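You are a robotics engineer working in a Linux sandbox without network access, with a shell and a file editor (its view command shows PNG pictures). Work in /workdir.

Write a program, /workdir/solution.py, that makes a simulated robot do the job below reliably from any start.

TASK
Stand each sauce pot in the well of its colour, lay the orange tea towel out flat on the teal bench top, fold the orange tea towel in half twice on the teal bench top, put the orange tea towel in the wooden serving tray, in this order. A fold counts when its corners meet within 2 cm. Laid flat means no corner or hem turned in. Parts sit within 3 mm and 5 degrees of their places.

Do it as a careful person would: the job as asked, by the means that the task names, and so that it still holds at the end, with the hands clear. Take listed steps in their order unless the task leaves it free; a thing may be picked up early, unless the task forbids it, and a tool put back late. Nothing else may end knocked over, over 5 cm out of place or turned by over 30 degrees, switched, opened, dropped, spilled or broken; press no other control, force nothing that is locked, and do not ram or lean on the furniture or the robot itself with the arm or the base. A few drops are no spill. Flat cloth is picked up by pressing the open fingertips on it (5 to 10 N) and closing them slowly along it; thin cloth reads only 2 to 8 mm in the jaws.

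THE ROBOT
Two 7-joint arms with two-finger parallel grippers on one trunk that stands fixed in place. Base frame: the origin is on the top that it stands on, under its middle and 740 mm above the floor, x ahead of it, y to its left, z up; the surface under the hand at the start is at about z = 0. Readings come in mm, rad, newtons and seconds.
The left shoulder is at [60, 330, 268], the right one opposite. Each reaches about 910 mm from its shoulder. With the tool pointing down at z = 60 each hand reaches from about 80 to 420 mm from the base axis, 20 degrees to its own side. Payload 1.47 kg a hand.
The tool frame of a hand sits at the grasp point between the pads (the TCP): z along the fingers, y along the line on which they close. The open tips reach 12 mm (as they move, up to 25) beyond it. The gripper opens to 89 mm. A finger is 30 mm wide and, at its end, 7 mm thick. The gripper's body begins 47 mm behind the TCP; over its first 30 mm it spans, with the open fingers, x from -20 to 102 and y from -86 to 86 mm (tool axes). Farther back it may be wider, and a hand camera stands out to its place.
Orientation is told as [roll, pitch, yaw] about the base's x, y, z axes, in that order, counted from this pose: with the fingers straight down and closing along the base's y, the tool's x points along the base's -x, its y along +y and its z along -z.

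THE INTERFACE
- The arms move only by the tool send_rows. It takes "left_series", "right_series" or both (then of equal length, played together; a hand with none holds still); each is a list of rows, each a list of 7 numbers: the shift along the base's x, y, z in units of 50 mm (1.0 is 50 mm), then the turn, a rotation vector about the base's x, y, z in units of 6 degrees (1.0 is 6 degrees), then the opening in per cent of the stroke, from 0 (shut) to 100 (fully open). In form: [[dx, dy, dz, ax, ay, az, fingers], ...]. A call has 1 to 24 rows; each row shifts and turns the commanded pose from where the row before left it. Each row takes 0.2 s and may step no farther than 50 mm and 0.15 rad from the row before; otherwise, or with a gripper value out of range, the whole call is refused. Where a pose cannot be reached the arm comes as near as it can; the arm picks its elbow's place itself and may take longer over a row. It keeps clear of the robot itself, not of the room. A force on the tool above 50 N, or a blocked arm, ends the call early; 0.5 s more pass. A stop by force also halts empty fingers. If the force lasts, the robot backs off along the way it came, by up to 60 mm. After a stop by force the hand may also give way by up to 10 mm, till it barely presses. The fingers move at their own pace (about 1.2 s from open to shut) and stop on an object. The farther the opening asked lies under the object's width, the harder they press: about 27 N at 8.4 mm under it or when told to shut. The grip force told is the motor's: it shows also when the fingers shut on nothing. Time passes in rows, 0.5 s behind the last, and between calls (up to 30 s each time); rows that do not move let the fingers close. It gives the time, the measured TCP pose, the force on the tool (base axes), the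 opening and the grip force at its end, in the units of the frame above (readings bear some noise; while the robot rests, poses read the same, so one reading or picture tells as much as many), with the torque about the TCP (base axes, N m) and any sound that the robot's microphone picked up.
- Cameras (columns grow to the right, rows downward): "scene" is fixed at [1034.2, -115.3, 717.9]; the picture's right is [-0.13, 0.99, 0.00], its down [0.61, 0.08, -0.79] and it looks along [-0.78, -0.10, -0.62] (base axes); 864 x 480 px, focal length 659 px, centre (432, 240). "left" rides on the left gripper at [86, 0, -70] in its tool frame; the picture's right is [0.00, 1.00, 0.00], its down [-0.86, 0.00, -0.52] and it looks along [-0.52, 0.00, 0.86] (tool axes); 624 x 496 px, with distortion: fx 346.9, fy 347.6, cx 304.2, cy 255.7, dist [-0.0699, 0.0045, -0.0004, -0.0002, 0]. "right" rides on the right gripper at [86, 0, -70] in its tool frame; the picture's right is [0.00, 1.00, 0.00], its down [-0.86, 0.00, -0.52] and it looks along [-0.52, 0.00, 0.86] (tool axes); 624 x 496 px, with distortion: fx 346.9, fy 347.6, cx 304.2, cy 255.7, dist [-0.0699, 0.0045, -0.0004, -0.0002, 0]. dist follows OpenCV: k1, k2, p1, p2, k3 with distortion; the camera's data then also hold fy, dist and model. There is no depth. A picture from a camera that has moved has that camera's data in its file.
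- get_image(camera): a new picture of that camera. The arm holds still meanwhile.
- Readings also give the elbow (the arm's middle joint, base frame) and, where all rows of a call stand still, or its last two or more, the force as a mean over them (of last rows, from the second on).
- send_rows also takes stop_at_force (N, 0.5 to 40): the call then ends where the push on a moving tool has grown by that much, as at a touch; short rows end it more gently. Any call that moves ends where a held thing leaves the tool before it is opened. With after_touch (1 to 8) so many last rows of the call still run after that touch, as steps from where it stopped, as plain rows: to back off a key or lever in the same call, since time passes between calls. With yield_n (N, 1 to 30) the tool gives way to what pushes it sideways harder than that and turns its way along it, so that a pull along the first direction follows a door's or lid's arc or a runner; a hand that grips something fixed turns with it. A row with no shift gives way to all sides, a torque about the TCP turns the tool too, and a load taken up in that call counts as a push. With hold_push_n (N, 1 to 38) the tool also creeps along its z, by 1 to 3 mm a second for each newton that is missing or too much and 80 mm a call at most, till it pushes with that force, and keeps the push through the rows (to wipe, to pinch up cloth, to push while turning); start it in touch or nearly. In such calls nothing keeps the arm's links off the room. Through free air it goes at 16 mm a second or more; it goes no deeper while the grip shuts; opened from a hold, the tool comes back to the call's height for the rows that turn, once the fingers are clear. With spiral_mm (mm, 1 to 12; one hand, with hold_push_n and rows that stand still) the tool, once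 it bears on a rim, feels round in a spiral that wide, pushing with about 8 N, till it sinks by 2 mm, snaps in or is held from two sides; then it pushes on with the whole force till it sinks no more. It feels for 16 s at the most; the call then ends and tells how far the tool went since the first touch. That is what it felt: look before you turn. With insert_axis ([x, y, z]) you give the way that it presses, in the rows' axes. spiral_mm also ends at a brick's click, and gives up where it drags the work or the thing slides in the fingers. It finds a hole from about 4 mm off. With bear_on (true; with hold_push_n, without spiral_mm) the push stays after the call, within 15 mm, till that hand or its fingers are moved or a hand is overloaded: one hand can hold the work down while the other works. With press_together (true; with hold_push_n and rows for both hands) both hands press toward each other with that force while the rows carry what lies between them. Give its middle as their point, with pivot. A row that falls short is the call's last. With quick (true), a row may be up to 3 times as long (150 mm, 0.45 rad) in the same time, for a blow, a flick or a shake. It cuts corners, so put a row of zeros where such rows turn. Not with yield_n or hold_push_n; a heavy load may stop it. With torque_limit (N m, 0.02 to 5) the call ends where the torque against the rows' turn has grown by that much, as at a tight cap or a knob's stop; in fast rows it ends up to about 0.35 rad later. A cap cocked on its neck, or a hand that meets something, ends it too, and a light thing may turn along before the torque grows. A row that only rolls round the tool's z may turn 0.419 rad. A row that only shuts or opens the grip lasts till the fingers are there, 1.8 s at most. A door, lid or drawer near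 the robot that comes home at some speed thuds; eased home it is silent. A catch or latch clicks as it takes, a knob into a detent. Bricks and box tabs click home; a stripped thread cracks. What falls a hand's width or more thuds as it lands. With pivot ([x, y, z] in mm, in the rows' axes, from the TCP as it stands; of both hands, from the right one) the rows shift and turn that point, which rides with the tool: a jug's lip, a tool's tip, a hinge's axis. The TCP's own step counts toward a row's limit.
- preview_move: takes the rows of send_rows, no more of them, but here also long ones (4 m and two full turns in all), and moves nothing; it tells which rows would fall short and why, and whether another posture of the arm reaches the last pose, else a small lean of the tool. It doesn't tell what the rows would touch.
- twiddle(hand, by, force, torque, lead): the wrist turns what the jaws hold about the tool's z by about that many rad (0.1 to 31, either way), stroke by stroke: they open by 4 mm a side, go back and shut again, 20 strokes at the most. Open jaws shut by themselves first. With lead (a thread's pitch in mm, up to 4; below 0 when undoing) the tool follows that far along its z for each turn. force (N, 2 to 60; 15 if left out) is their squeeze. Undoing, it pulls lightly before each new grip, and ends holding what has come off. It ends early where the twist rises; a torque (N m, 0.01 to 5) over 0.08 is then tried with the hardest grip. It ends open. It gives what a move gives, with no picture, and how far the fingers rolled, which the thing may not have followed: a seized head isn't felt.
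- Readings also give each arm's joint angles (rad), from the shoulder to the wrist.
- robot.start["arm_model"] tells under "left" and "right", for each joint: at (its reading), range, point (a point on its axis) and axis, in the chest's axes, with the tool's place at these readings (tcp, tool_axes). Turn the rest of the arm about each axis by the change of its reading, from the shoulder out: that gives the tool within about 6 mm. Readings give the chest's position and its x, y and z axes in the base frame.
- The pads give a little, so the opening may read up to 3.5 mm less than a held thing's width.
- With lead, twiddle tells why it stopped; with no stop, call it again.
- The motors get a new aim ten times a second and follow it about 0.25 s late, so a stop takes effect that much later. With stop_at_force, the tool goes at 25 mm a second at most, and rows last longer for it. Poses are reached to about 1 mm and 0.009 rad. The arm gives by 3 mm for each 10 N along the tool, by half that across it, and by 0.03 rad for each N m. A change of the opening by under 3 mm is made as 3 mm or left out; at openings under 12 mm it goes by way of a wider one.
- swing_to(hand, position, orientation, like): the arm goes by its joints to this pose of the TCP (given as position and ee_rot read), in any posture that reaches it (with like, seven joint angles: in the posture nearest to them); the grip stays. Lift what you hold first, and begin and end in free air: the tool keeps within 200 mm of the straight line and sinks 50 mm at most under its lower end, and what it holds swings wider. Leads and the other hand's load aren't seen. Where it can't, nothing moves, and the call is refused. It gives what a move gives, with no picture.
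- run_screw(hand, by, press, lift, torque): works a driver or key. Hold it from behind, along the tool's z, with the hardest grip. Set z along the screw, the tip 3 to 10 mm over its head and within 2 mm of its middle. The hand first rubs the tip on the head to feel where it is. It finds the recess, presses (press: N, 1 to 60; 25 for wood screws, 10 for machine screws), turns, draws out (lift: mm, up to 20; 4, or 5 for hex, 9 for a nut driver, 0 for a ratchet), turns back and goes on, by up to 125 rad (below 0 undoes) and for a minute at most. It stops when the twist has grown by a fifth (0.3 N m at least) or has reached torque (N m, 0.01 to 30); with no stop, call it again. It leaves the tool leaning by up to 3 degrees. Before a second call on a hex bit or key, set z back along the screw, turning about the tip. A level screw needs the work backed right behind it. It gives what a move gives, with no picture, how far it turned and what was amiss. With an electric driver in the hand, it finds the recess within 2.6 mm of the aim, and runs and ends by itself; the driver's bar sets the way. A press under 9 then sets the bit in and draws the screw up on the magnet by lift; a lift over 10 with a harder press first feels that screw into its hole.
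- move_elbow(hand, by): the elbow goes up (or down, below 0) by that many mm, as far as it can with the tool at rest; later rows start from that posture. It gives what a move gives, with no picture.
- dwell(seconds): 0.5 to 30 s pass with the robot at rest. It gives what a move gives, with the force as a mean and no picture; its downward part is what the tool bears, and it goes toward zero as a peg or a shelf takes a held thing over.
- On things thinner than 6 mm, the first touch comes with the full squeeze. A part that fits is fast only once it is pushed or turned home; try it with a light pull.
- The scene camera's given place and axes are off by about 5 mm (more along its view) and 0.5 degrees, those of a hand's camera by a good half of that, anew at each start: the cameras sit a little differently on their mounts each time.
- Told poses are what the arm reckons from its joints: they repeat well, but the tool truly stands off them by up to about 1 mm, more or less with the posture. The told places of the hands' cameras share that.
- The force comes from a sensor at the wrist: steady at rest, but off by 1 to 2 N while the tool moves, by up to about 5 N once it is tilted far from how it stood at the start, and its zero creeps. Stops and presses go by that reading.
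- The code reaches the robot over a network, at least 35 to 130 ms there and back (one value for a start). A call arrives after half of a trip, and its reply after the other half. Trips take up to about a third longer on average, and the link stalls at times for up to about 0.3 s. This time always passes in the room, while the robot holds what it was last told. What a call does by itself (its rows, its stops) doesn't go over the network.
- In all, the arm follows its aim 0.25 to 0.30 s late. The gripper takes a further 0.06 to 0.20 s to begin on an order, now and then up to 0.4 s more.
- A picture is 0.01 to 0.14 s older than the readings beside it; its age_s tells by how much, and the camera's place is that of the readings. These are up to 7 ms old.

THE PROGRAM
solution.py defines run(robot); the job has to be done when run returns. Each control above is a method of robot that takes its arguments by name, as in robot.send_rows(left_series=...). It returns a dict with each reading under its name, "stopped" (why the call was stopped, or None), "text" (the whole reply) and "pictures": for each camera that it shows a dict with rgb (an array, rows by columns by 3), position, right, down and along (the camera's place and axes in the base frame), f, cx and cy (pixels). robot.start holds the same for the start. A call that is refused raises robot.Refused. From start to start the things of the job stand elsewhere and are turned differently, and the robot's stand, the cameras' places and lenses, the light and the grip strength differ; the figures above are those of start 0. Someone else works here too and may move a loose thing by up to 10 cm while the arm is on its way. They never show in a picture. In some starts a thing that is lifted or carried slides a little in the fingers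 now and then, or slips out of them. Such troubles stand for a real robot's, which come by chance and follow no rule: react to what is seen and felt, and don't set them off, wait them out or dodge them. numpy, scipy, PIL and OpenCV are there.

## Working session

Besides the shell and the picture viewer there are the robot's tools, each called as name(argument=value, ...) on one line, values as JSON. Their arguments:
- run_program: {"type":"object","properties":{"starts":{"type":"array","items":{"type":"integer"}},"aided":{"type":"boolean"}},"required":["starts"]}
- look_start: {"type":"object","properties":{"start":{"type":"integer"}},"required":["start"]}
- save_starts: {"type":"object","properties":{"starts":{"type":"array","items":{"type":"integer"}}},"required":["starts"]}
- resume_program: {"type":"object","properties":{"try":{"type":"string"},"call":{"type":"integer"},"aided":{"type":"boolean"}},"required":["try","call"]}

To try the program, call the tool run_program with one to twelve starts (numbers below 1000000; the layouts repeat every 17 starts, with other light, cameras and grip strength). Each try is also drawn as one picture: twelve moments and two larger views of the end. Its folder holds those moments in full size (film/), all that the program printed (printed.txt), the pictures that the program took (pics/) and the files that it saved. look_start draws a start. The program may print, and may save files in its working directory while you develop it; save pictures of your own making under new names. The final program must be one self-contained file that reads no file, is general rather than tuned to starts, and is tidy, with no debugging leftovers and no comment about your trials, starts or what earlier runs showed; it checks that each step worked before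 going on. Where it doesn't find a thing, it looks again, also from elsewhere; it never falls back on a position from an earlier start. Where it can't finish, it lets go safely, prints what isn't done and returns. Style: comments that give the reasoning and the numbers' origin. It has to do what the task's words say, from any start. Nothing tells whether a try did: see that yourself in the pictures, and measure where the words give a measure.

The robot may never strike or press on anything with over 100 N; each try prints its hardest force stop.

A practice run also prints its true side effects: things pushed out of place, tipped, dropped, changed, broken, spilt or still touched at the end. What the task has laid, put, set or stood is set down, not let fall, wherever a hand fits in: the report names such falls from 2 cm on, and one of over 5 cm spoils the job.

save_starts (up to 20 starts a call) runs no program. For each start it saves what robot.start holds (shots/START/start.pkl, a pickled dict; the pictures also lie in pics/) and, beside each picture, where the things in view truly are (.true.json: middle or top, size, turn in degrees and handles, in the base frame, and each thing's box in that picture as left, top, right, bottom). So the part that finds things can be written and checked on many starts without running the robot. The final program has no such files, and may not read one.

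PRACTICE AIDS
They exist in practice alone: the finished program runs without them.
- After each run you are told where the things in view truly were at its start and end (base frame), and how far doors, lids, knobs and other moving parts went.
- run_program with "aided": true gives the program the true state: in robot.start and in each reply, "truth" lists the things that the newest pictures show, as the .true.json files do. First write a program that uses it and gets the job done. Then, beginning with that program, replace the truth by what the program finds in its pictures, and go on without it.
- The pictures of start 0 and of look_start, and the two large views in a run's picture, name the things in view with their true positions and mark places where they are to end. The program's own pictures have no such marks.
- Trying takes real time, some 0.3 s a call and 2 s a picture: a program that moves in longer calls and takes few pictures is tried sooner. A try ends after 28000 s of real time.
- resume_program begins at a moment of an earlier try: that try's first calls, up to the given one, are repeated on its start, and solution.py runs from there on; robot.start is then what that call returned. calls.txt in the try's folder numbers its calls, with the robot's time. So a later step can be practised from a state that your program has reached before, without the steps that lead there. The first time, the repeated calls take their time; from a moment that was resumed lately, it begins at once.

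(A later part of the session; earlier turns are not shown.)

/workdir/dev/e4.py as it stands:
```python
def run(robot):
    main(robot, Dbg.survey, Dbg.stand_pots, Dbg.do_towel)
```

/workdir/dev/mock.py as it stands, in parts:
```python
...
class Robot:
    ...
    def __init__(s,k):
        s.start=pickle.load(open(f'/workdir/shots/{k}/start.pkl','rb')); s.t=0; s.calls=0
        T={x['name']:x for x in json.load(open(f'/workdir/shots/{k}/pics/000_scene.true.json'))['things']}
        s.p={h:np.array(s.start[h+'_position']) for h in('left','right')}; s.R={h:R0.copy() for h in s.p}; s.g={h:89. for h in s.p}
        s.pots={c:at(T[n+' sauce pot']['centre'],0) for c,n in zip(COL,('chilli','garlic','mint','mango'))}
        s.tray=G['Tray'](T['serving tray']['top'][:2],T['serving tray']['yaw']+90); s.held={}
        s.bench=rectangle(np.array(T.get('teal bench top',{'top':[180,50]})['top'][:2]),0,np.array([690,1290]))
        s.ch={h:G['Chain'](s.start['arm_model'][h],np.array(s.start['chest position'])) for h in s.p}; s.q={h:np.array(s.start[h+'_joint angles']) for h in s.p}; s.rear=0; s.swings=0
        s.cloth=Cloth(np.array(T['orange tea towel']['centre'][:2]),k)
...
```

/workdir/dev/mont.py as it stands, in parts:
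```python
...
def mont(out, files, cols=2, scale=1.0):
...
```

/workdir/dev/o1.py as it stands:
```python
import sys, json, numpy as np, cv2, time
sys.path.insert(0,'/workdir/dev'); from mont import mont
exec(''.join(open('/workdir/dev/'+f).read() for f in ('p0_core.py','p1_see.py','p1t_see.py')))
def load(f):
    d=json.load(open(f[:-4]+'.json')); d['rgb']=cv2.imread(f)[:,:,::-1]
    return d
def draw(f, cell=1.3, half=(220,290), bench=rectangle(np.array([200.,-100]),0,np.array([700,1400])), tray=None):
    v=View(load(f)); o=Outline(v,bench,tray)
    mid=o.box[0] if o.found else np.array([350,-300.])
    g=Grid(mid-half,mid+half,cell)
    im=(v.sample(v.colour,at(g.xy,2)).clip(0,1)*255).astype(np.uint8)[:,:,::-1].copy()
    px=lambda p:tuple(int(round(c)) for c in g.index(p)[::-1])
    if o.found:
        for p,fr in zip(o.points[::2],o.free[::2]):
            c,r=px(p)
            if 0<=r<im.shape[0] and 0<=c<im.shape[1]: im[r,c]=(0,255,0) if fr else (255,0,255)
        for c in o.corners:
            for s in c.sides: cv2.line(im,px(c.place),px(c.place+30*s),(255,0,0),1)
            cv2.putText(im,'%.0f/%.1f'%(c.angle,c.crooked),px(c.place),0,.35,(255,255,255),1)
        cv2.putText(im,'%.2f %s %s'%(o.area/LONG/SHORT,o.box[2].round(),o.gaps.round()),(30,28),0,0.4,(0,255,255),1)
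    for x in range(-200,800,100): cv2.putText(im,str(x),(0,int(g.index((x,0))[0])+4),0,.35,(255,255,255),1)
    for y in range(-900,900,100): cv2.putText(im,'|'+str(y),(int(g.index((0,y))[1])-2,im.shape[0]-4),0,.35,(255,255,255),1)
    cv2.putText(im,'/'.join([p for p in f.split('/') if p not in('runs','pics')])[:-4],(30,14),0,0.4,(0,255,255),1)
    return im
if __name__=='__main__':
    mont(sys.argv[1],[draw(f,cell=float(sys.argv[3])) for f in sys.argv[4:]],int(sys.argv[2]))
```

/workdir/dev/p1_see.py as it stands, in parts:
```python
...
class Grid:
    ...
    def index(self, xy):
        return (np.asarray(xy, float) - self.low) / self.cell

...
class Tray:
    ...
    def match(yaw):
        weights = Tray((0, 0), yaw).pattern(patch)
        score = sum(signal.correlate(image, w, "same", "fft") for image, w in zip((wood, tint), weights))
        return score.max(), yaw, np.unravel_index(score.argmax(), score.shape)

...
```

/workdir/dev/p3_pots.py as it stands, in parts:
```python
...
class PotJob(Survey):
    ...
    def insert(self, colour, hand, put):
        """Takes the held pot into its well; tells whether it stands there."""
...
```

View /workdir/v/a.png

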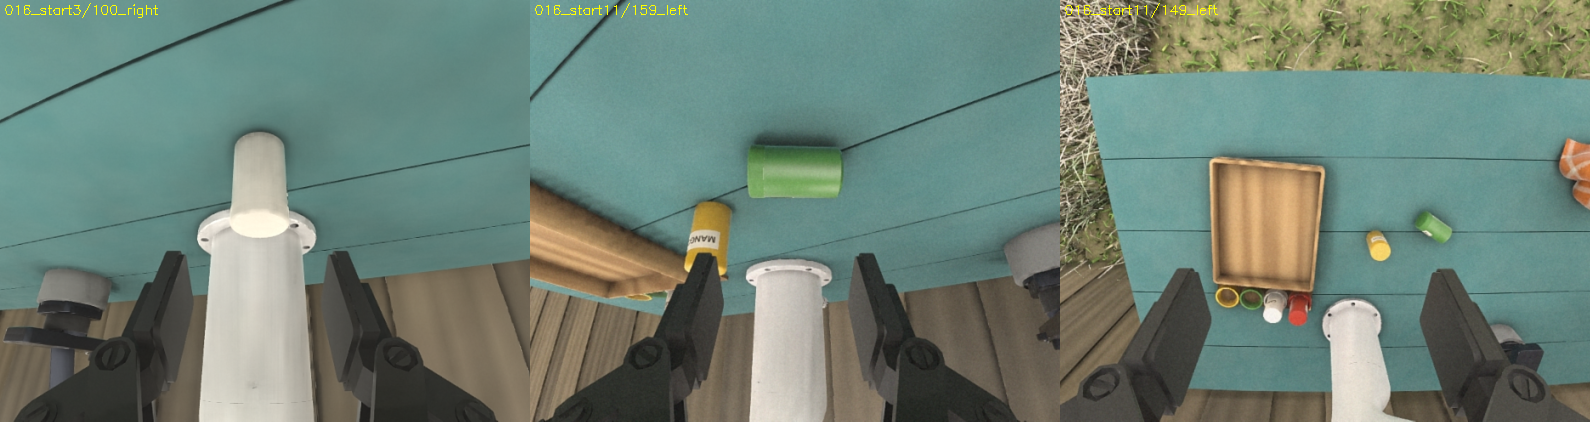

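```bash
cd /workdir; cat > dev/pl.py <<'E'
import sys,re,glob,json,numpy as np
for r in sorted(glob.glob('/workdir/runs/%s_*'%sys.argv[1]),key=lambda r:int(r.split('start')[1])):
    o=[r.split('_')[-1][5:]+':']; n=0
    for l in open(r+'/log.txt'):
        v=[np.array(json.loads(x)) for x in re.findall(r'\[[-0-9.,e]+\]',l)]; w=l.split()
        if l.startswith('mount'): o.append('m%s%s/%s'%(w[2][0],w[3],w[-1]))
        if l.startswith(('plan','relay')): lean=w[5]; n+=1
        if n>8: break
        if l.startswith('take') and len(v)>1: o.append('| %s%s L%s s%s'%(w[1][0],w[2][0],lean,w[3])+(' e%.1f'%np.linalg.norm(v[0]-v[2][:2]) if len(v)>2 else ''))
        if l.startswith('rim'): o.append('d'+w[w.index('drop')+1]+(str((v[3]-v[2]).round().astype(int).tolist()).replace(' ','') if len(v)>3 else ''))
        if l.startswith('lowered'): o.append('z%.0f'%v[0][2])
        if l.startswith('spiral'): o.append('SPIRAL'+w[1])
        if l.startswith('no hover'): o.append('nohover')
        if 'left the tool' in l: o.append('SLIP')
        if l.startswith('area'): break
    print(' '.join(o))
E
python3 dev/pl.py 016; grep -E "^(mount|take|rim)" runs/016_start11/log.txt | head -8 | cut -c1-150
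```

```text
0: mr3/0.507 ml3/0.419 | gr L15 s1 e1.4 d-1.5[0,-1,0] z0 | yr L30 s1 e0.0 d-1.5[0,-1,0] z-0 | yr L-30 s1 e1.0 d0[-1,1,-1] z0 | wr L0 s1 e1.0 d-1.5[-1,0,0] z1 | rr L30 s1 e1.0 d-2.5[0,0,0] z1
1: ml3/0.754 mr3/0.118 | yr L0 s0.999 e2.0 d1[1,-1,1] z-0 | gl L0 s1 e1.0 d0[1,1,0] z1 | wr L0 s1 e0.6 d2.5[0,0,0] z0 | rl L-15 s1 e1.0 d-2[1,1,0] z0
2: ml3/0.324 mr3/0.401 | yl L0 s1 e0.0 d-1[0,0,-1] z1 | gl L0 s1 e1.0 d0.5[0,0,0] z0 | wl L30 s1 e0.0 d-0.5[-1,0,0] z0 | rl L-42 s1 e3.0 z-1 | rl L0 s1 e1.4 d-1[0,0,1] z-1
3: ml3/0.365 mr3/0.483 | yr L0 s1 e1.0 d-0.5[0,-1,0] z0 | gl L15 s1 e2.2 d1[-2,1,0] z-0 | wr L30 s0.55 e34.4 | wr L30 s0.58 e35.2 | wr L30 s0.573 e33.5 | wr L30 s0.593 e34.0 | wr L30 s0.579 e33.5 | wr L30 s0.575 e34.4
4: ml3/0.667 mr3/0.581 | rr L15 s1 e1.0 d-3[0,1,-2] z2 | wr L0 s1 e1.4 d-1[1,1,1] z-0 | gr L30 s0.982 e1.0 d22[-1,0,-1] z1 | yr L0 s1 e1.4 d-0.5[1,1,-1] z0
5: ml3/0.584 mr3/0.618 | yr L-15 s1 e0.0 d-2[-1,-1,0] z-1 | gr L30 s1 e1.0 d-0.5[-1,0,0] z-0 | wl L0 s1 e2.2 d-1[1,1,1] z-1 | rl L15 s1 e1.4 d0[-1,1,0] z0
7: ml3/0.369 mr3/0.692 | yl L15 s1 e0.0 d0[0,0,1] z0 | gr L0 s1 e1.0 d1[0,-1,1] z-0 | wr L0 s1 e1.0 d0[1,0,0] z-0 | rl L0 s1 e1.0 d-0.5[0,1,-1] z1
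9: ml3/0.536 mr3/0.082 | yl L0 s1 e0.0 d0.5[0,0,-1] z0 | gl L0 s1 e1.0 d-0.5[-2,0,1] z0 | wl L0 s1 e1.0 d1[0,0,-1] z-0 | rl L0 s1 e1.4 d0.5[-2,0,0] z-0
11: ml3/0.74 mr3/0.0851 | rl L30 s1 e2.0 d19[0,2,-18] z31 SPIRAL-1.36 | wl L15 s1 e3.0 d7.5[-1,5,-6] z24 SPIRAL1.84 | gl L15 s1 e3.0 SLIP | gl L30 s0.63 e48.8 | gl L30 s0.63 e48.3 | gl L30 s0.623 e47.9 | gl L30 s0.63 e47.9 | gl L30 s0.613 e48.8
12: ml3/0.766 mr3/0.084 | rl L15 s1 e0.0 | rl L15 s1 e0.0 | rl L15 s1 e1.0 d0.5[2,0,-1] z0 | wl L0 s1 e1.4 d-4[0,-1,0] z0 | gl L15 s1 e1.0 d1.5[1,1,-2] z2 | yl L15 s1 e0.0 d1.5[1,1,-2] z6
13: mr3/0.548 ml3/0.674 | yr L30 s0.998 e1.0 d23[-1,0,-1] z1 | gr L30 s1 e0.0 d0[0,0,-1] z0 | wr L0 s1 e1.0 d-0.5[1,-1,0] z0 | rr L0 s1 e1.0 d-0.5[0,-1,0] z0
15: ml3/0.275 mr3/0.12 | rr L30 s1 e3.2 d-4[-2,1,0] z0 | wl L15 s1 e4.5 | wl L30 s1 e2.8 d2[3,2,-2] z3 | gl L30 s1 e2.0 nohover z-1 | gl L42 s1 e3.2 d0[3,3,-1] z2 | yl L0 s1 e1.0 d0[0,0,-1] z1
mount wells left 3 [1.02,2.68,-2.49,0.01,0.07,0.1] 0.74
mount pot right 3 [1.74,2.9,0.47,-0.1,0.07,0.01] 0.0851
take red left 1 [216,-22] [216,-23] {[216,-24,30] 0}
rim red [-0.28,-0.94] 0.0942 [1.0,0.0,0.0,0.0] drop 19 [138,448,127] {[138,450,109] 5}
take white left 1 [143,1] [147,1] {[143,-2,30] 0}
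rim white [-1.31,2.16] 0.099 [0.0,1.0,0.0,0.0] drop 7.5 [133,448,130] {[132,453,124] 5}
take green left 1 [141,158] [146,157] {[141,155,30] 0}
take green left 0.63 [331,170] [291,191] {[286,189,17] 89}
```

```bash
cd /workdir; for k in 15 12 0 2; do echo "== $k"; sed '/^area 1/,$d' runs/016_start$k/log.txt | grep -E "^(plan|relay|   no travel|   FENCE|   short|   STOP|   OFF|no hover|mount)" | cut -c1-115 | awk '/no travel/{n++; if(n>2) next} /^(plan|relay)/{n=0} {print}' | head -24; done
```

```text
== 15
mount wells left 3 [0.64,-0.36,2.55,-0.03,0.07,0.06] 0.275
mount pot right 3 [0.39,-0.54,-0.23,0.02,0.02,0.01] 0.12
plan red right [237,-383,55] 163 30 [182,410,61] 141 53.6
plan white left [271,-185,56] 112 15 [227,428,62] 210 80.4
plan white left [316,-113,55] 120 30 [229,429,61] 210 119
plan green left [67,-211,55] 230 30 [275,447,61] 218 153
   short 114 ((left [287,457,151] 218 [30.0,0.0]))
   no travel 114 left [66,-209,79] [287,457,151] 218 [30.0,0.0]
   short 115 ((left [273,445,161] 218 [30.0,0.0]))
   no travel 115 left [66,-209,79] [273,445,161] 218 [30.0,0.0]
   short 116 ((left [305,472,178] 218 [30.0,0.0]))
   short 117 ((left [289,458,190] 218 [30.0,0.0]))
   short 118 ((left [324,486,204] 218 [30.0,0.0]))
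   short 119 ((left [305,471,219] 218 [30.0,0.0]))
   short 120 ((left [273,464,151] 263 [30.0,0.0]))
   short 121 ((left [271,446,161] 263 [30.0,0.0]))
   short 122 ((left [276,488,178] 263 [30.0,0.0]))
   short 123 ((left [274,467,190] 263 [30.0,0.0]))
   short 124 ((left [279,512,204] 263 [30.0,0.0]))
   short 125 ((left [276,487,219] 263 [30.0,0.0]))
   short 126 ((left [291,442,151] 173 [30.0,0.0]))
   short 127 ((left [273,444,161] 173 [30.0,0.0]))
   short 128 ((left [315,439,178] 173 [30.0,0.0]))
   short 129 ((left [293,442,190] 173 [30.0,0.0]))
== 12
mount wells left 3 [0.28,0.45,-4.22,0.1,0.04,-0.0] 0.766
mount pot right 3 [-0.04,-0.27,-0.11,0.01,-0.0,0.0] 0.084
plan red left [202,-222,56] 134 15 [278,351,62] 225 58.4
plan red left [221,-284,56] 155 15 [278,351,62] 225 71.2
plan red left [229,-308,56] 175 15 [278,351,62] 225 73.2
plan white left [241,-27,56] 117 0 [324,348,62] 184 96.1
plan green left [106,112,56] 102 15 [376,348,62] 193 120
plan yellow left [91,-183,56] 223 15 [424,347,62] 193 141
== 0
mount wells right 3 [0.7,1.47,2.33,-0.06,-0.13,-0.08] 0.507
mount wells left 3 [-1.53,0.29,-4.48,-0.03,-0.06,-0.02] 0.419
plan green right [242,-386,56] 163 15 [228,-88,62] 235 57.5
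plan yellow left [12,-204,55] 44.5 -30 [185,-59,61] 118 87.4
   short 64 ((left [39,-177,120] 44.5 [-30.0,0.0]))
   no travel 64 left [327,625,378] [39,-177,120] 44.5 [-30.0,0.0]
plan yellow right [12,-203,55] 233 30 [191,-67,61] 134 92.3
plan yellow right [10,-204,55] 413 -30 [191,-67,61] 314 134
plan white right [131,-590,56] 105 0 [268,-117,62] 176 167
plan red right [143,-224,55] 271 30 [312,-147,61] 127 206
== 2
mount wells left 3 [2.94,1.13,2.43,-0.18,0.05,-0.01] 0.324
mount wells right 3 [1.75,2.64,-0.27,0.2,0.13,0.03] 0.401
plan yellow left [275,-86,56] 117 0 [383,33,62] 137 61.3
plan green left [36.8,-78.1,56.0] 86.7 0 [412,70,62] 194 92.2
plan white left [178,-244,56] 181 15 [446,108,62] 210 115
   short 77 ((left [198,-243,128] 181 [15.0,0.0]))
   no travel 77 left [412,70,136] [198,-243,128] 181 [15.0,0.0]
plan white left [175,-239,55] 101 -30 [448,109,61] 29.8 120
   short 80 ((left [167,-202,120] 101 [-30.0,0.0]))
   no travel 80 left [328,627,380] [167,-202,120] 101 [-30.0,0.0]
plan white left [180,-245,55] 161 30 [448,109,61] 210 120
relay red left [12,-224,53] 74.9 -42 [194,-140,53] 106 147
plan red left [196,-146,56] 106 0 [478,146,62] 196 172
```

```bash
cd /workdir; python3 - <<'E'
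import cv2,numpy as np
a=cv2.imread('runs/016_start11/pics/159_left.png')[150:260,240:390]; a=cv2.resize(a,None,fx=4,fy=4,interpolation=cv2.INTER_CUBIC)
b=cv2.imread('runs/016_start4/pics/'+sorted(f for f in __import__('os').listdir('runs/016_start4/pics') if f.endswith('png'))[22])
c=cv2.imread('runs/016_start11/pics/067_left.png')
import sys; sys.path.insert(0,'dev'); from mont import mont
mont('v/a.png',[a,b,c],3,0.85)
E
```

```text
(no output)
```

View /workdir/v/a.png

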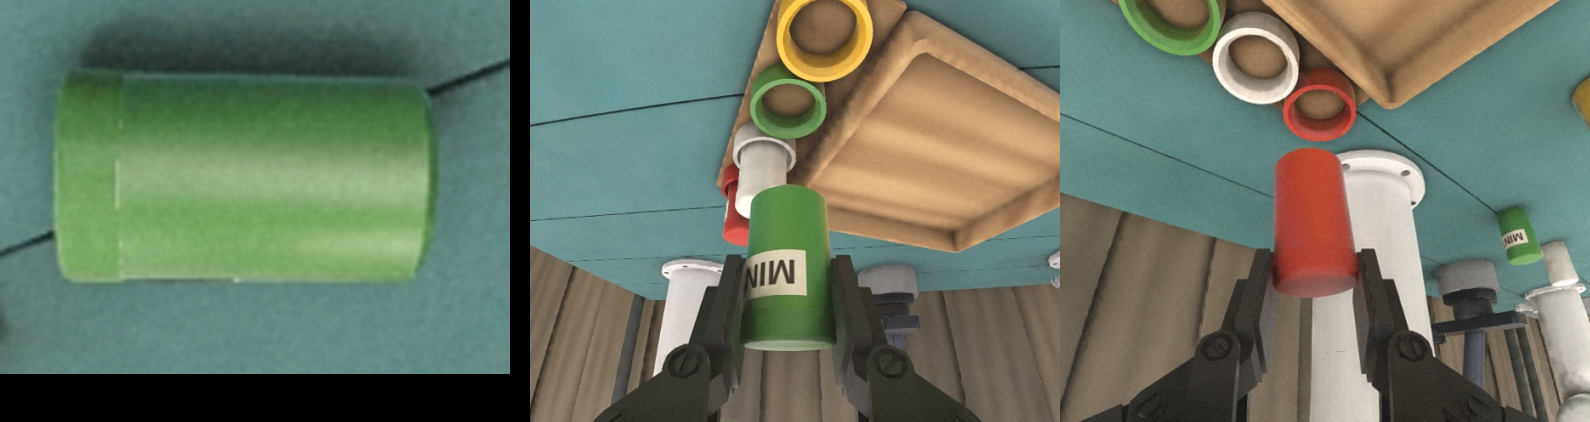

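```bash
cd /workdir; cat > dev/tl.sh <<'E'
# towel log without truth
sed -n '/^area 1/,$p' runs/$1/log.txt | grep -vE "^(survey|  pairs|  scene|   ELBOW|left_|right_|   now|  end|area|   swivel|  pic|done)" | sed -E 's/ -> \[[^]]*\]//; s/^ +//; s/stopped in row//; s/; the comm.*//' | cut -c1-${2:-70} | awk '/^(FLATTEN|FOLD|TRAY)/{printf "\n"} {printf "%s; ",$0}'; echo
E
for k in 0 2 4 7 9 12 13 15 1; do echo "== $k $(grep ^area runs/016_start$k/log.txt | cut -d' ' -f3 | tr '\n' ' ')"; sh dev/tl.sh 016_start$k; done
```

```text
== 0 [362,-422] [347,-407] 

FLATTEN heap 236; pinch right [468,-521] 75.8 0 4 249; length 219; 
FLATTEN trailed 278; pinch right [360,-427] -102 0 2.9 293; length 309; pinch left [300,-333] 78.2 -7 2.9 328; span 381 -1 (2.9 2.9) 339; lay 0 0 (1.03 0.0917); options (); 
FLATTEN trailed 361; no pinch pose right [231,-242] -68.1; 
FLATTEN heap 363; pinch right [265,-623] 113 0 2.9 380; length 322; pinch left [332,-315] 101 -7 3.5 408; span 380 -1 (3.5 2.9) 417; lay 0 0 (1.19 0.0807); options ((5.63 [379,-540]) (5.42 [410,-471])); corner right [409,-471] 135 0.666 True; pinch right [388,-456] 110 0 2.9 445; span 318 1 (3.5 2.9) 452; lay 0 0 (1.05 0.419); OFF 303 left [216,-241,294] [185,-236,288] 90 [-19.5,-4.3]; OFF 303 right [206,-558,293] [187,-562,289] 90 [0.0,0.0]; GIVEUP time; 
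== 2 [346,-356] [346,-356] 

FLATTEN heap 199; pinch right [466,-434] 65.5 0 3.6 212; length 278; 
FLATTEN trailed 238; pinch right [337,-313] -104 0 3.1 250; length 293; 
FLATTEN trailed 281; pinch right [296,-305] 76.4 -7 6.7 301; length 170; 
FLATTEN trailed 329; pinch right [378,-418] -92.2 0 10.4 343; length 351; pinch left [360,-230] 64.3 0 2.8 378; span 444 -1 (2.8 2.8) 388; lay 0 0 (0.0976 0.201); options ((1.21 [409,-464])); corner right [408,-461] 91.9 0.59 True; pinch right [384,-453] 127 0 2.8 417; span 334 1 (2.8 2.8) 423; lay 0 0 (0.083 0.521); GIVEUP time; 
== 4 [343,-407] [343,-407] 

FLATTEN heap 181; pinch right [450,-497] 161 0 4.9 195; length 250; 
FLATTEN trailed 223; pinch right [366,-386] -72.2 0 3.1 237; length 348; pinch left [307,-287] 115 0 2.4 266; span 442 -1 (2.4 3.1) 276; lay 0 0 (0.57 0.215); options ((1.08 [388,-525])); corner right [387,-525] 89 0.322 True; pinch right [364,-515] 122 0 2.8 304; span 336 1 (2.4 2.8) 310; lay 0 0 (0.547 0.244); OFF 203 left [211,-226,297] [166,-221,288] 90 [-19.6,-3.8]; OFF 203 right [208,-559,296] [168,-565,289] 90 [0.0,0.0]; 
FLATTEN trailed 327; pinch right [350,-258] -78.6 0 3.5 344; length 321; pinch left [409,-319] 90.9 -14 2.8 378; span 426 -1 (2.8 3.1) 390; lay 0 0 (0.765 0.26); options ((4.01 [294,-513])); corner right [293,-514] 95.9 1.02 True; pinch right [270,-505] 124 0 2.4 414; span 330 1 (2.8 2.4) 422; lay 0 0 (0.68 1.01); OFF 265 left [209,-227,297] [166,-221,288] 90 [-19.6,-3.8]; OFF 265 right [188,-555,292] [168,-559,289] 90 [0.0,0.0]; GIVEUP time; 
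== 7 [354,-355] [339,-340] 

FLATTEN heap 198; pinch right [450,-514] 78.1 0 3.9 210; length 259; 
FLATTEN trailed 243; pinch right [428,-407] -93.6 0 3.9 257; length 311; pinch left [302,-267] 110 0 3.5 289; span 395 -1 (3.5 3.5) 300; lay 0 0 (0.00724 0.13); options ((3 [369,-453])); corner right [367,-450] 120 1.28 True; pinch right [345,-437] 115 0 2.3 327; span 309 1 (3.5 2.3) 332; lay 0 0 (0.0152 0.338); 
FLATTEN trailed 349; pinch right [503,-183] -99.1 0 3.5 365; length 337; pinch left [309,-228] 98.3 0 6.6 393; span 422 -1 (3.1 3.5) 404; lay 0 0 (0.163 0.0299); options ((2.9 [394,-446])); corner right [394,-445] 109 3.23 True; pinch right [371,-434] 120 0 2.3 427; span 321 1 (3.1 2.3) 433; lay 0 0 (0.163 0.398); GIVEUP time; 
== 9 [350,-42] [350,-252] 

FLATTEN heap 158; pinch right [488,-288] 162 0 4.4 170; length 235; 
FLATTEN trailed 198; pinch right [350,-176] -76.6 0 3.6 215; length 343; pinch left [381,-22] 69.9 0 3.2 249; span 396 -1 (3.2 3.6) 259; lay 0 0 (0.157 1.14); FENCE right -118 -193 [198,-473,49] [199,-474,108]; options (); 
FLATTEN trailed 285; pinch right [240,-83] -62.8 0 3.6 298; length 267; 
FLATTEN trailed 328; pinch right [353,-143] -92.9 0 3.2 346; length 354; pinch left [374,-19] 95.5 0 3.6 378; span 441 -1 (2.5 3.2) 389; lay 0 0 (0.134 0.277); options ((1.91 [382,-363])); corner right [382,-362] 93.3 0.542 True; pinch right [359,-352] 125 0 2.9 420; span 335 1 (2.5 2.9) 427; lay 0 0 (0.25 0.253); GIVEUP time; 
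== 12 [317,-155] [302,-260] 

FLATTEN heap 172; pinch right [424,-354] 88.3 0 3.2 185; length 213; 
FLATTEN trailed 219; pinch right [321,-232] -115 0 3.6 236; length 229; 
FLATTEN trailed 265; pinch right [267,-210] -60.3 -14 4 279; length 303; pinch left [324,-125] 118 0 3.2 314; span 392 -1 (3.2 3.6) 324; lay 0 0 (0.112 0.291); options (); 
FLATTEN trailed 348; pinch right [170,-93] -75.1 0 3.2 367; length 330; pinch left [303,-100] 81.9 0 6 399; span 370 -1 (4.4 3.2) 407; lay 0 0 (0.171 0.185); options ((1.39 [353,-402])); corner right [355,-402] 90.6 0.709 True; pinch right [337,-384] 99.4 0 2.8 440; span 362 1 (4.4 2.8) 446; lay 0 0 (0.18 9.13); OFF 287 left [263,22,313] [142,23,289] 90 [0.0,0.0]; OFF 287 right [267,-318,311] [140,-339,289] 90 [-0.43,-3.98]; GIVEUP time; 
== 13 [321,-360] [306,-360] 

FLATTEN heap 172; pinch right [417,-693] 136 0 4 184; length 181; 
FLATTEN trailed 215; pinch right [290,-409] -87.4 -7 3.2 232; length 310; pinch left [277,-275] 73.7 0 3.6 266; span 417 -1 (3.6 3.2) 277; lay 0 0 (0.993 0.308); options ((2.22 [308,-496])); corner right [306,-494] 107 2.46 True; pinch right [287,-477] 106 0 3.2 306; span 330 1 (3.6 3.2) 313; lay 0 0 (0.849 0.627); OFF 203 left [182,-181,296] [145,-179,289] 90 [-7.9,-1.3]; OFF 203 right [178,-510,293] [147,-515,289] 90 [7.2,3.4]; 
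FLATTEN trailed 332; pinch right [325,-213] -103 0 3.2 343; length 353; pinch left [273,-236] 88.1 0 4 379; span 425 -1 (4 3.2) 390; lay 0 0 (0.024 0.173); options ((2.85 [353,-470])); corner right [347,-486] 110 3.28 True; pinch right [330,-468] 101 0 2.9 416; span 337 1 (3.6 2.3) 422; lay 0 0 (0.0401 0.616); OFF 267 left [181,-181,296] [145,-179,289] 90 [-7.9,-1.3]; OFF 267 right [177,-518,294] [147,-522,289] 90 [7.3,3.3]; GIVEUP time; 
== 15 [346,-356] [346,-341] 

FLATTEN heap 261; pinch right [412,-430] 86.1 0 3.1 273; length 226; 
FLATTEN trailed 298; pinch right [325,-355] -69.5 0 3.6 310; length 279; 
FLATTEN trailed 338; pinch right [354,-296] -128 0 4.4 349; length 298; 
FLATTEN trailed 378; no pinch pose right [254,-295] -85.3; 
FLATTEN heap 379; pinch right [366,-588] 104 0 3.9 396; length 305; pinch left [247,-287] 118 0 2.9 427; span 415 -1 (2.9 3.6) 438; lay 0 0 (0.0228 0.0198); options ((5.41 [357,-441])); corner right [357,-441] 114 3.66 True; pinch right [338,-425] 105 0 2.1 468; span 312 1 (2.9 2.1) 475; lay 0 0 (0.0421 1.46); GIVEUP time; 
== 1 [346,-91] [346,-256] 

FLATTEN heap 177; pinch right [448,-291] 139 0 8.4 189; length 189; 
FLATTEN trailed 217; pinch right [283,-224] -57.5 0 2.7 232; length 356; pinch left [365,-42] 69.3 0 3.1 264; span 400 -1 (3.1 2.7) 273; lay 0 0 (0.11 0.856); options ((1.35 [400,-370])); corner right [399,-367] 93.3 0.652 True; pinch right [377,-354] 117 0 2.7 301; span 347 1 (2.7 2.7) 308; lay 0 0 (0.119 11.7); STOP 211  8 (right hand): the arm was blocked (upper arm on something ; 
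FLATTEN trailed 333; pinch right [340,-5] -82 0 3.6 349; length 297; 
FLATTEN trailed 376; pinch right [389,-144] -96.7 0 3.1 387; length 317; 
FLATTEN trailed 416; pinch right [252,-131] -114 0 4.8 432; length 300; pinch left [238,-119] 111 0 3.6 465; span 368 -1 (3.1 4.4) 475; lay 0 0 (0.017 0.851); options ((4.3 [315,-416])); corner right [319,-409] 136 0.759 True; pinch right [306,-388] 87.2 0 2.3 503; span 340 1 (3.1 2.3) 510; lay 0 0 (0.098 12.5); STOP 326  7 (right hand): the arm was blocked (upper arm on something ; GIVEUP time; 
```

```bash
cd /workdir; cat > dev/pv.py <<'E'
"""pv.py out cols cell zmin run[:lo:hi] ... : top views of the towel pictures of runs whose camera is above zmin; lo, hi count robot seconds"""
import sys,glob,re; sys.path.insert(0,'/workdir/dev')
from o1 import *
def files(run):
    T={int(l.split()[0]):float(l.split()[1]) for l in open(f'/workdir/runs/{run}/calls.txt') if l[0].isdigit()}
    log=open(f'/workdir/runs/{run}/log.txt').read()
    m=re.search(r'^  pic \d+ \w+ t ([\d.]+)',log,re.M); t0=float(m.group(1))-1
    F=sorted(f for f in glob.glob(f'/workdir/runs/{run}/pics/*.png') if '/000_' not in f)
    return [(T.get(int(f.split('/')[-1].split('_')[0]),0),f) for f in F if T.get(int(f.split('/')[-1].split('_')[0]),0)>=t0]
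if __name__=='__main__':
    out,cols,cell,zmin=sys.argv[1],int(sys.argv[2]),float(sys.argv[3]),float(sys.argv[4]); ims=[]
    for spec in sys.argv[5:]:
        run,*r=spec.split(':'); lo,hi=(list(map(float,r))+[0,9999][len(r):])
        for t,f in files(run):
            if lo<=t<=hi and 'scene' not in f and json.load(open(f[:-4]+'.json'))['position'][2]>zmin:
                im=draw(f,cell); cv2.putText(im,'t%.0f'%t,(im.shape[1]-40,14),0,.4,(255,255,255),1); ims.append(im)
    mont(out,ims,cols)
E
sed -i 's/half=(220,290)/half=(190,270)/' dev/o1.py; python3 dev/pv.py v/a.png 5 1.6 300 016_start2 016_start9
```

```text
(no output)
```

View /workdir/v/a.png

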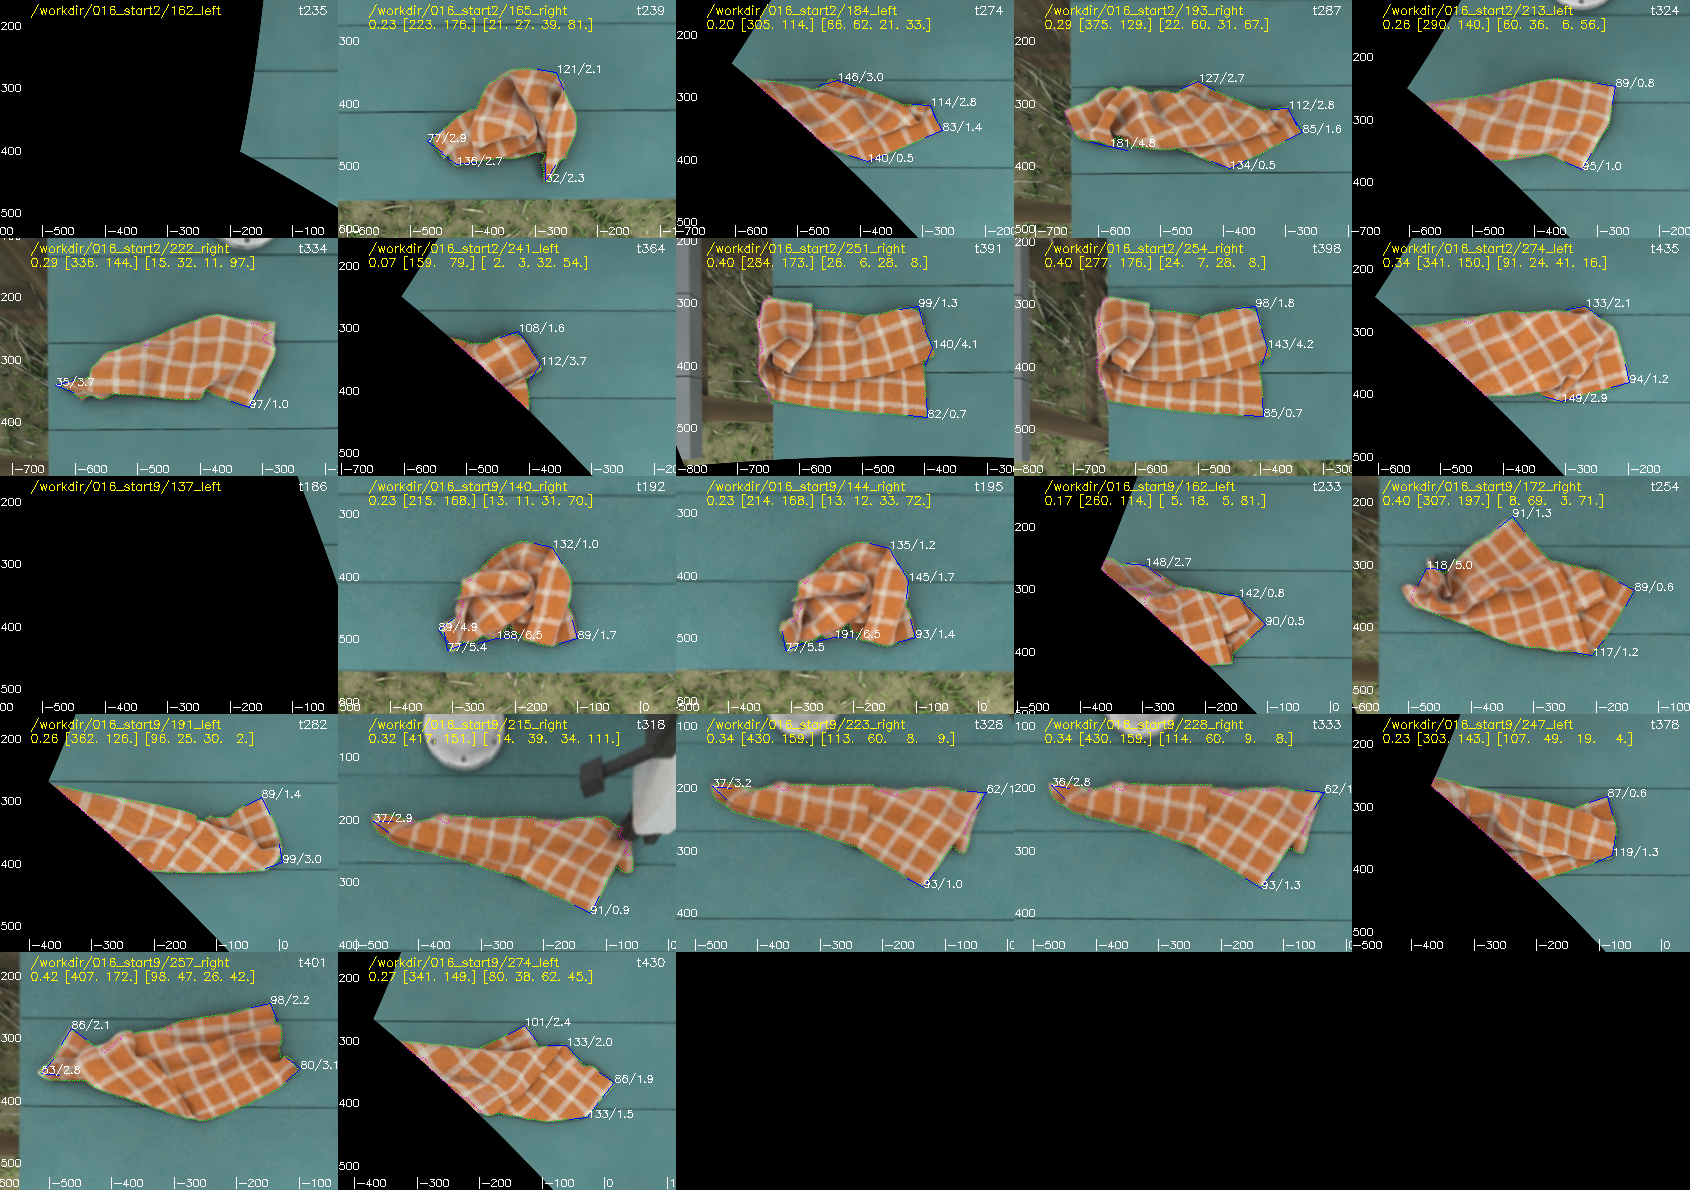

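```bash
cd /workdir; cat > dev/pv.py <<'E'
"""pv.py out cols cell regex run ... : top views of the towel pictures whose NEXT log line matches regex (prefix < : whose previous lines do)"""
import sys,glob,re; sys.path.insert(0,'/workdir/dev')
from o1 import *
def files(run):
    L=[l for l in open(f'/workdir/runs/{run}/log.txt') if not re.match(r'   (swivel|ELBOW)|  (pairs|scene)',l)]
    F=sorted((f for f in glob.glob(f'/workdir/runs/{run}/pics/*.png') if '/000_' not in f),key=lambda f:int(f.split('/')[-1].split('_')[0]))
    I=[i for i,l in enumerate(L) if l.startswith('  pic ')]
    if '#' in L[I[0]]: F=[F[int(re.search(r'#(\d+)',L[i]).group(1))-1] for i in I]
    else: F=[f for f in F if 'scene' not in f][-len(I):]
    return [(f,L[i],L[i+1].strip(),L[i-1].strip(),' '.join(l.strip()[:12] for l in L[max(0,i-4):i] if l.startswith('  span'))) for f,i in zip(F,I)]
if __name__=='__main__':
    out,cols,cell,pat=sys.argv[1],int(sys.argv[2]),float(sys.argv[3]),sys.argv[4]; ims=[]
    for run in sys.argv[5:]:
        for f,l,nxt,prev,span in files(run):
            if re.search(pat[1:],prev) if pat[0]=='<' else re.search(pat,nxt):
                im=draw(f,cell); cv2.putText(im,'t'+l.split()[4]+' '+span+' '+nxt[:34],(30,42),0,.4,(255,255,255),1)
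                m=re.search(r'\{(\[\[.*?\]\])',l)
                if m:
                    for p in json.loads(m.group(1)): cv2.circle(im,draw.px(np.array(p[:2])),4,(0,0,255),1)
                ims.append(im)
    mont(out,ims,cols)
E
python3 - <<'E'
p='/workdir/dev/o1.py'; s=open(p).read()
s=s.replace("    if o.found:\n        for p,fr","    draw.px=px\n    if o.found:\n        for p,fr").replace("'/'.join([p for p in f.split('/') if p not in('runs','pics')])[:-4]","'/'.join([p for p in f.split('/') if p not in('runs','pics','','workdir')])[:-4]")
open(p,'w').write(s)
E
python3 dev/pv.py v/a.png 5 1.6 options 016_start{0,1,2,4,7,9,12,13,15}
```

```text
(no output)
```

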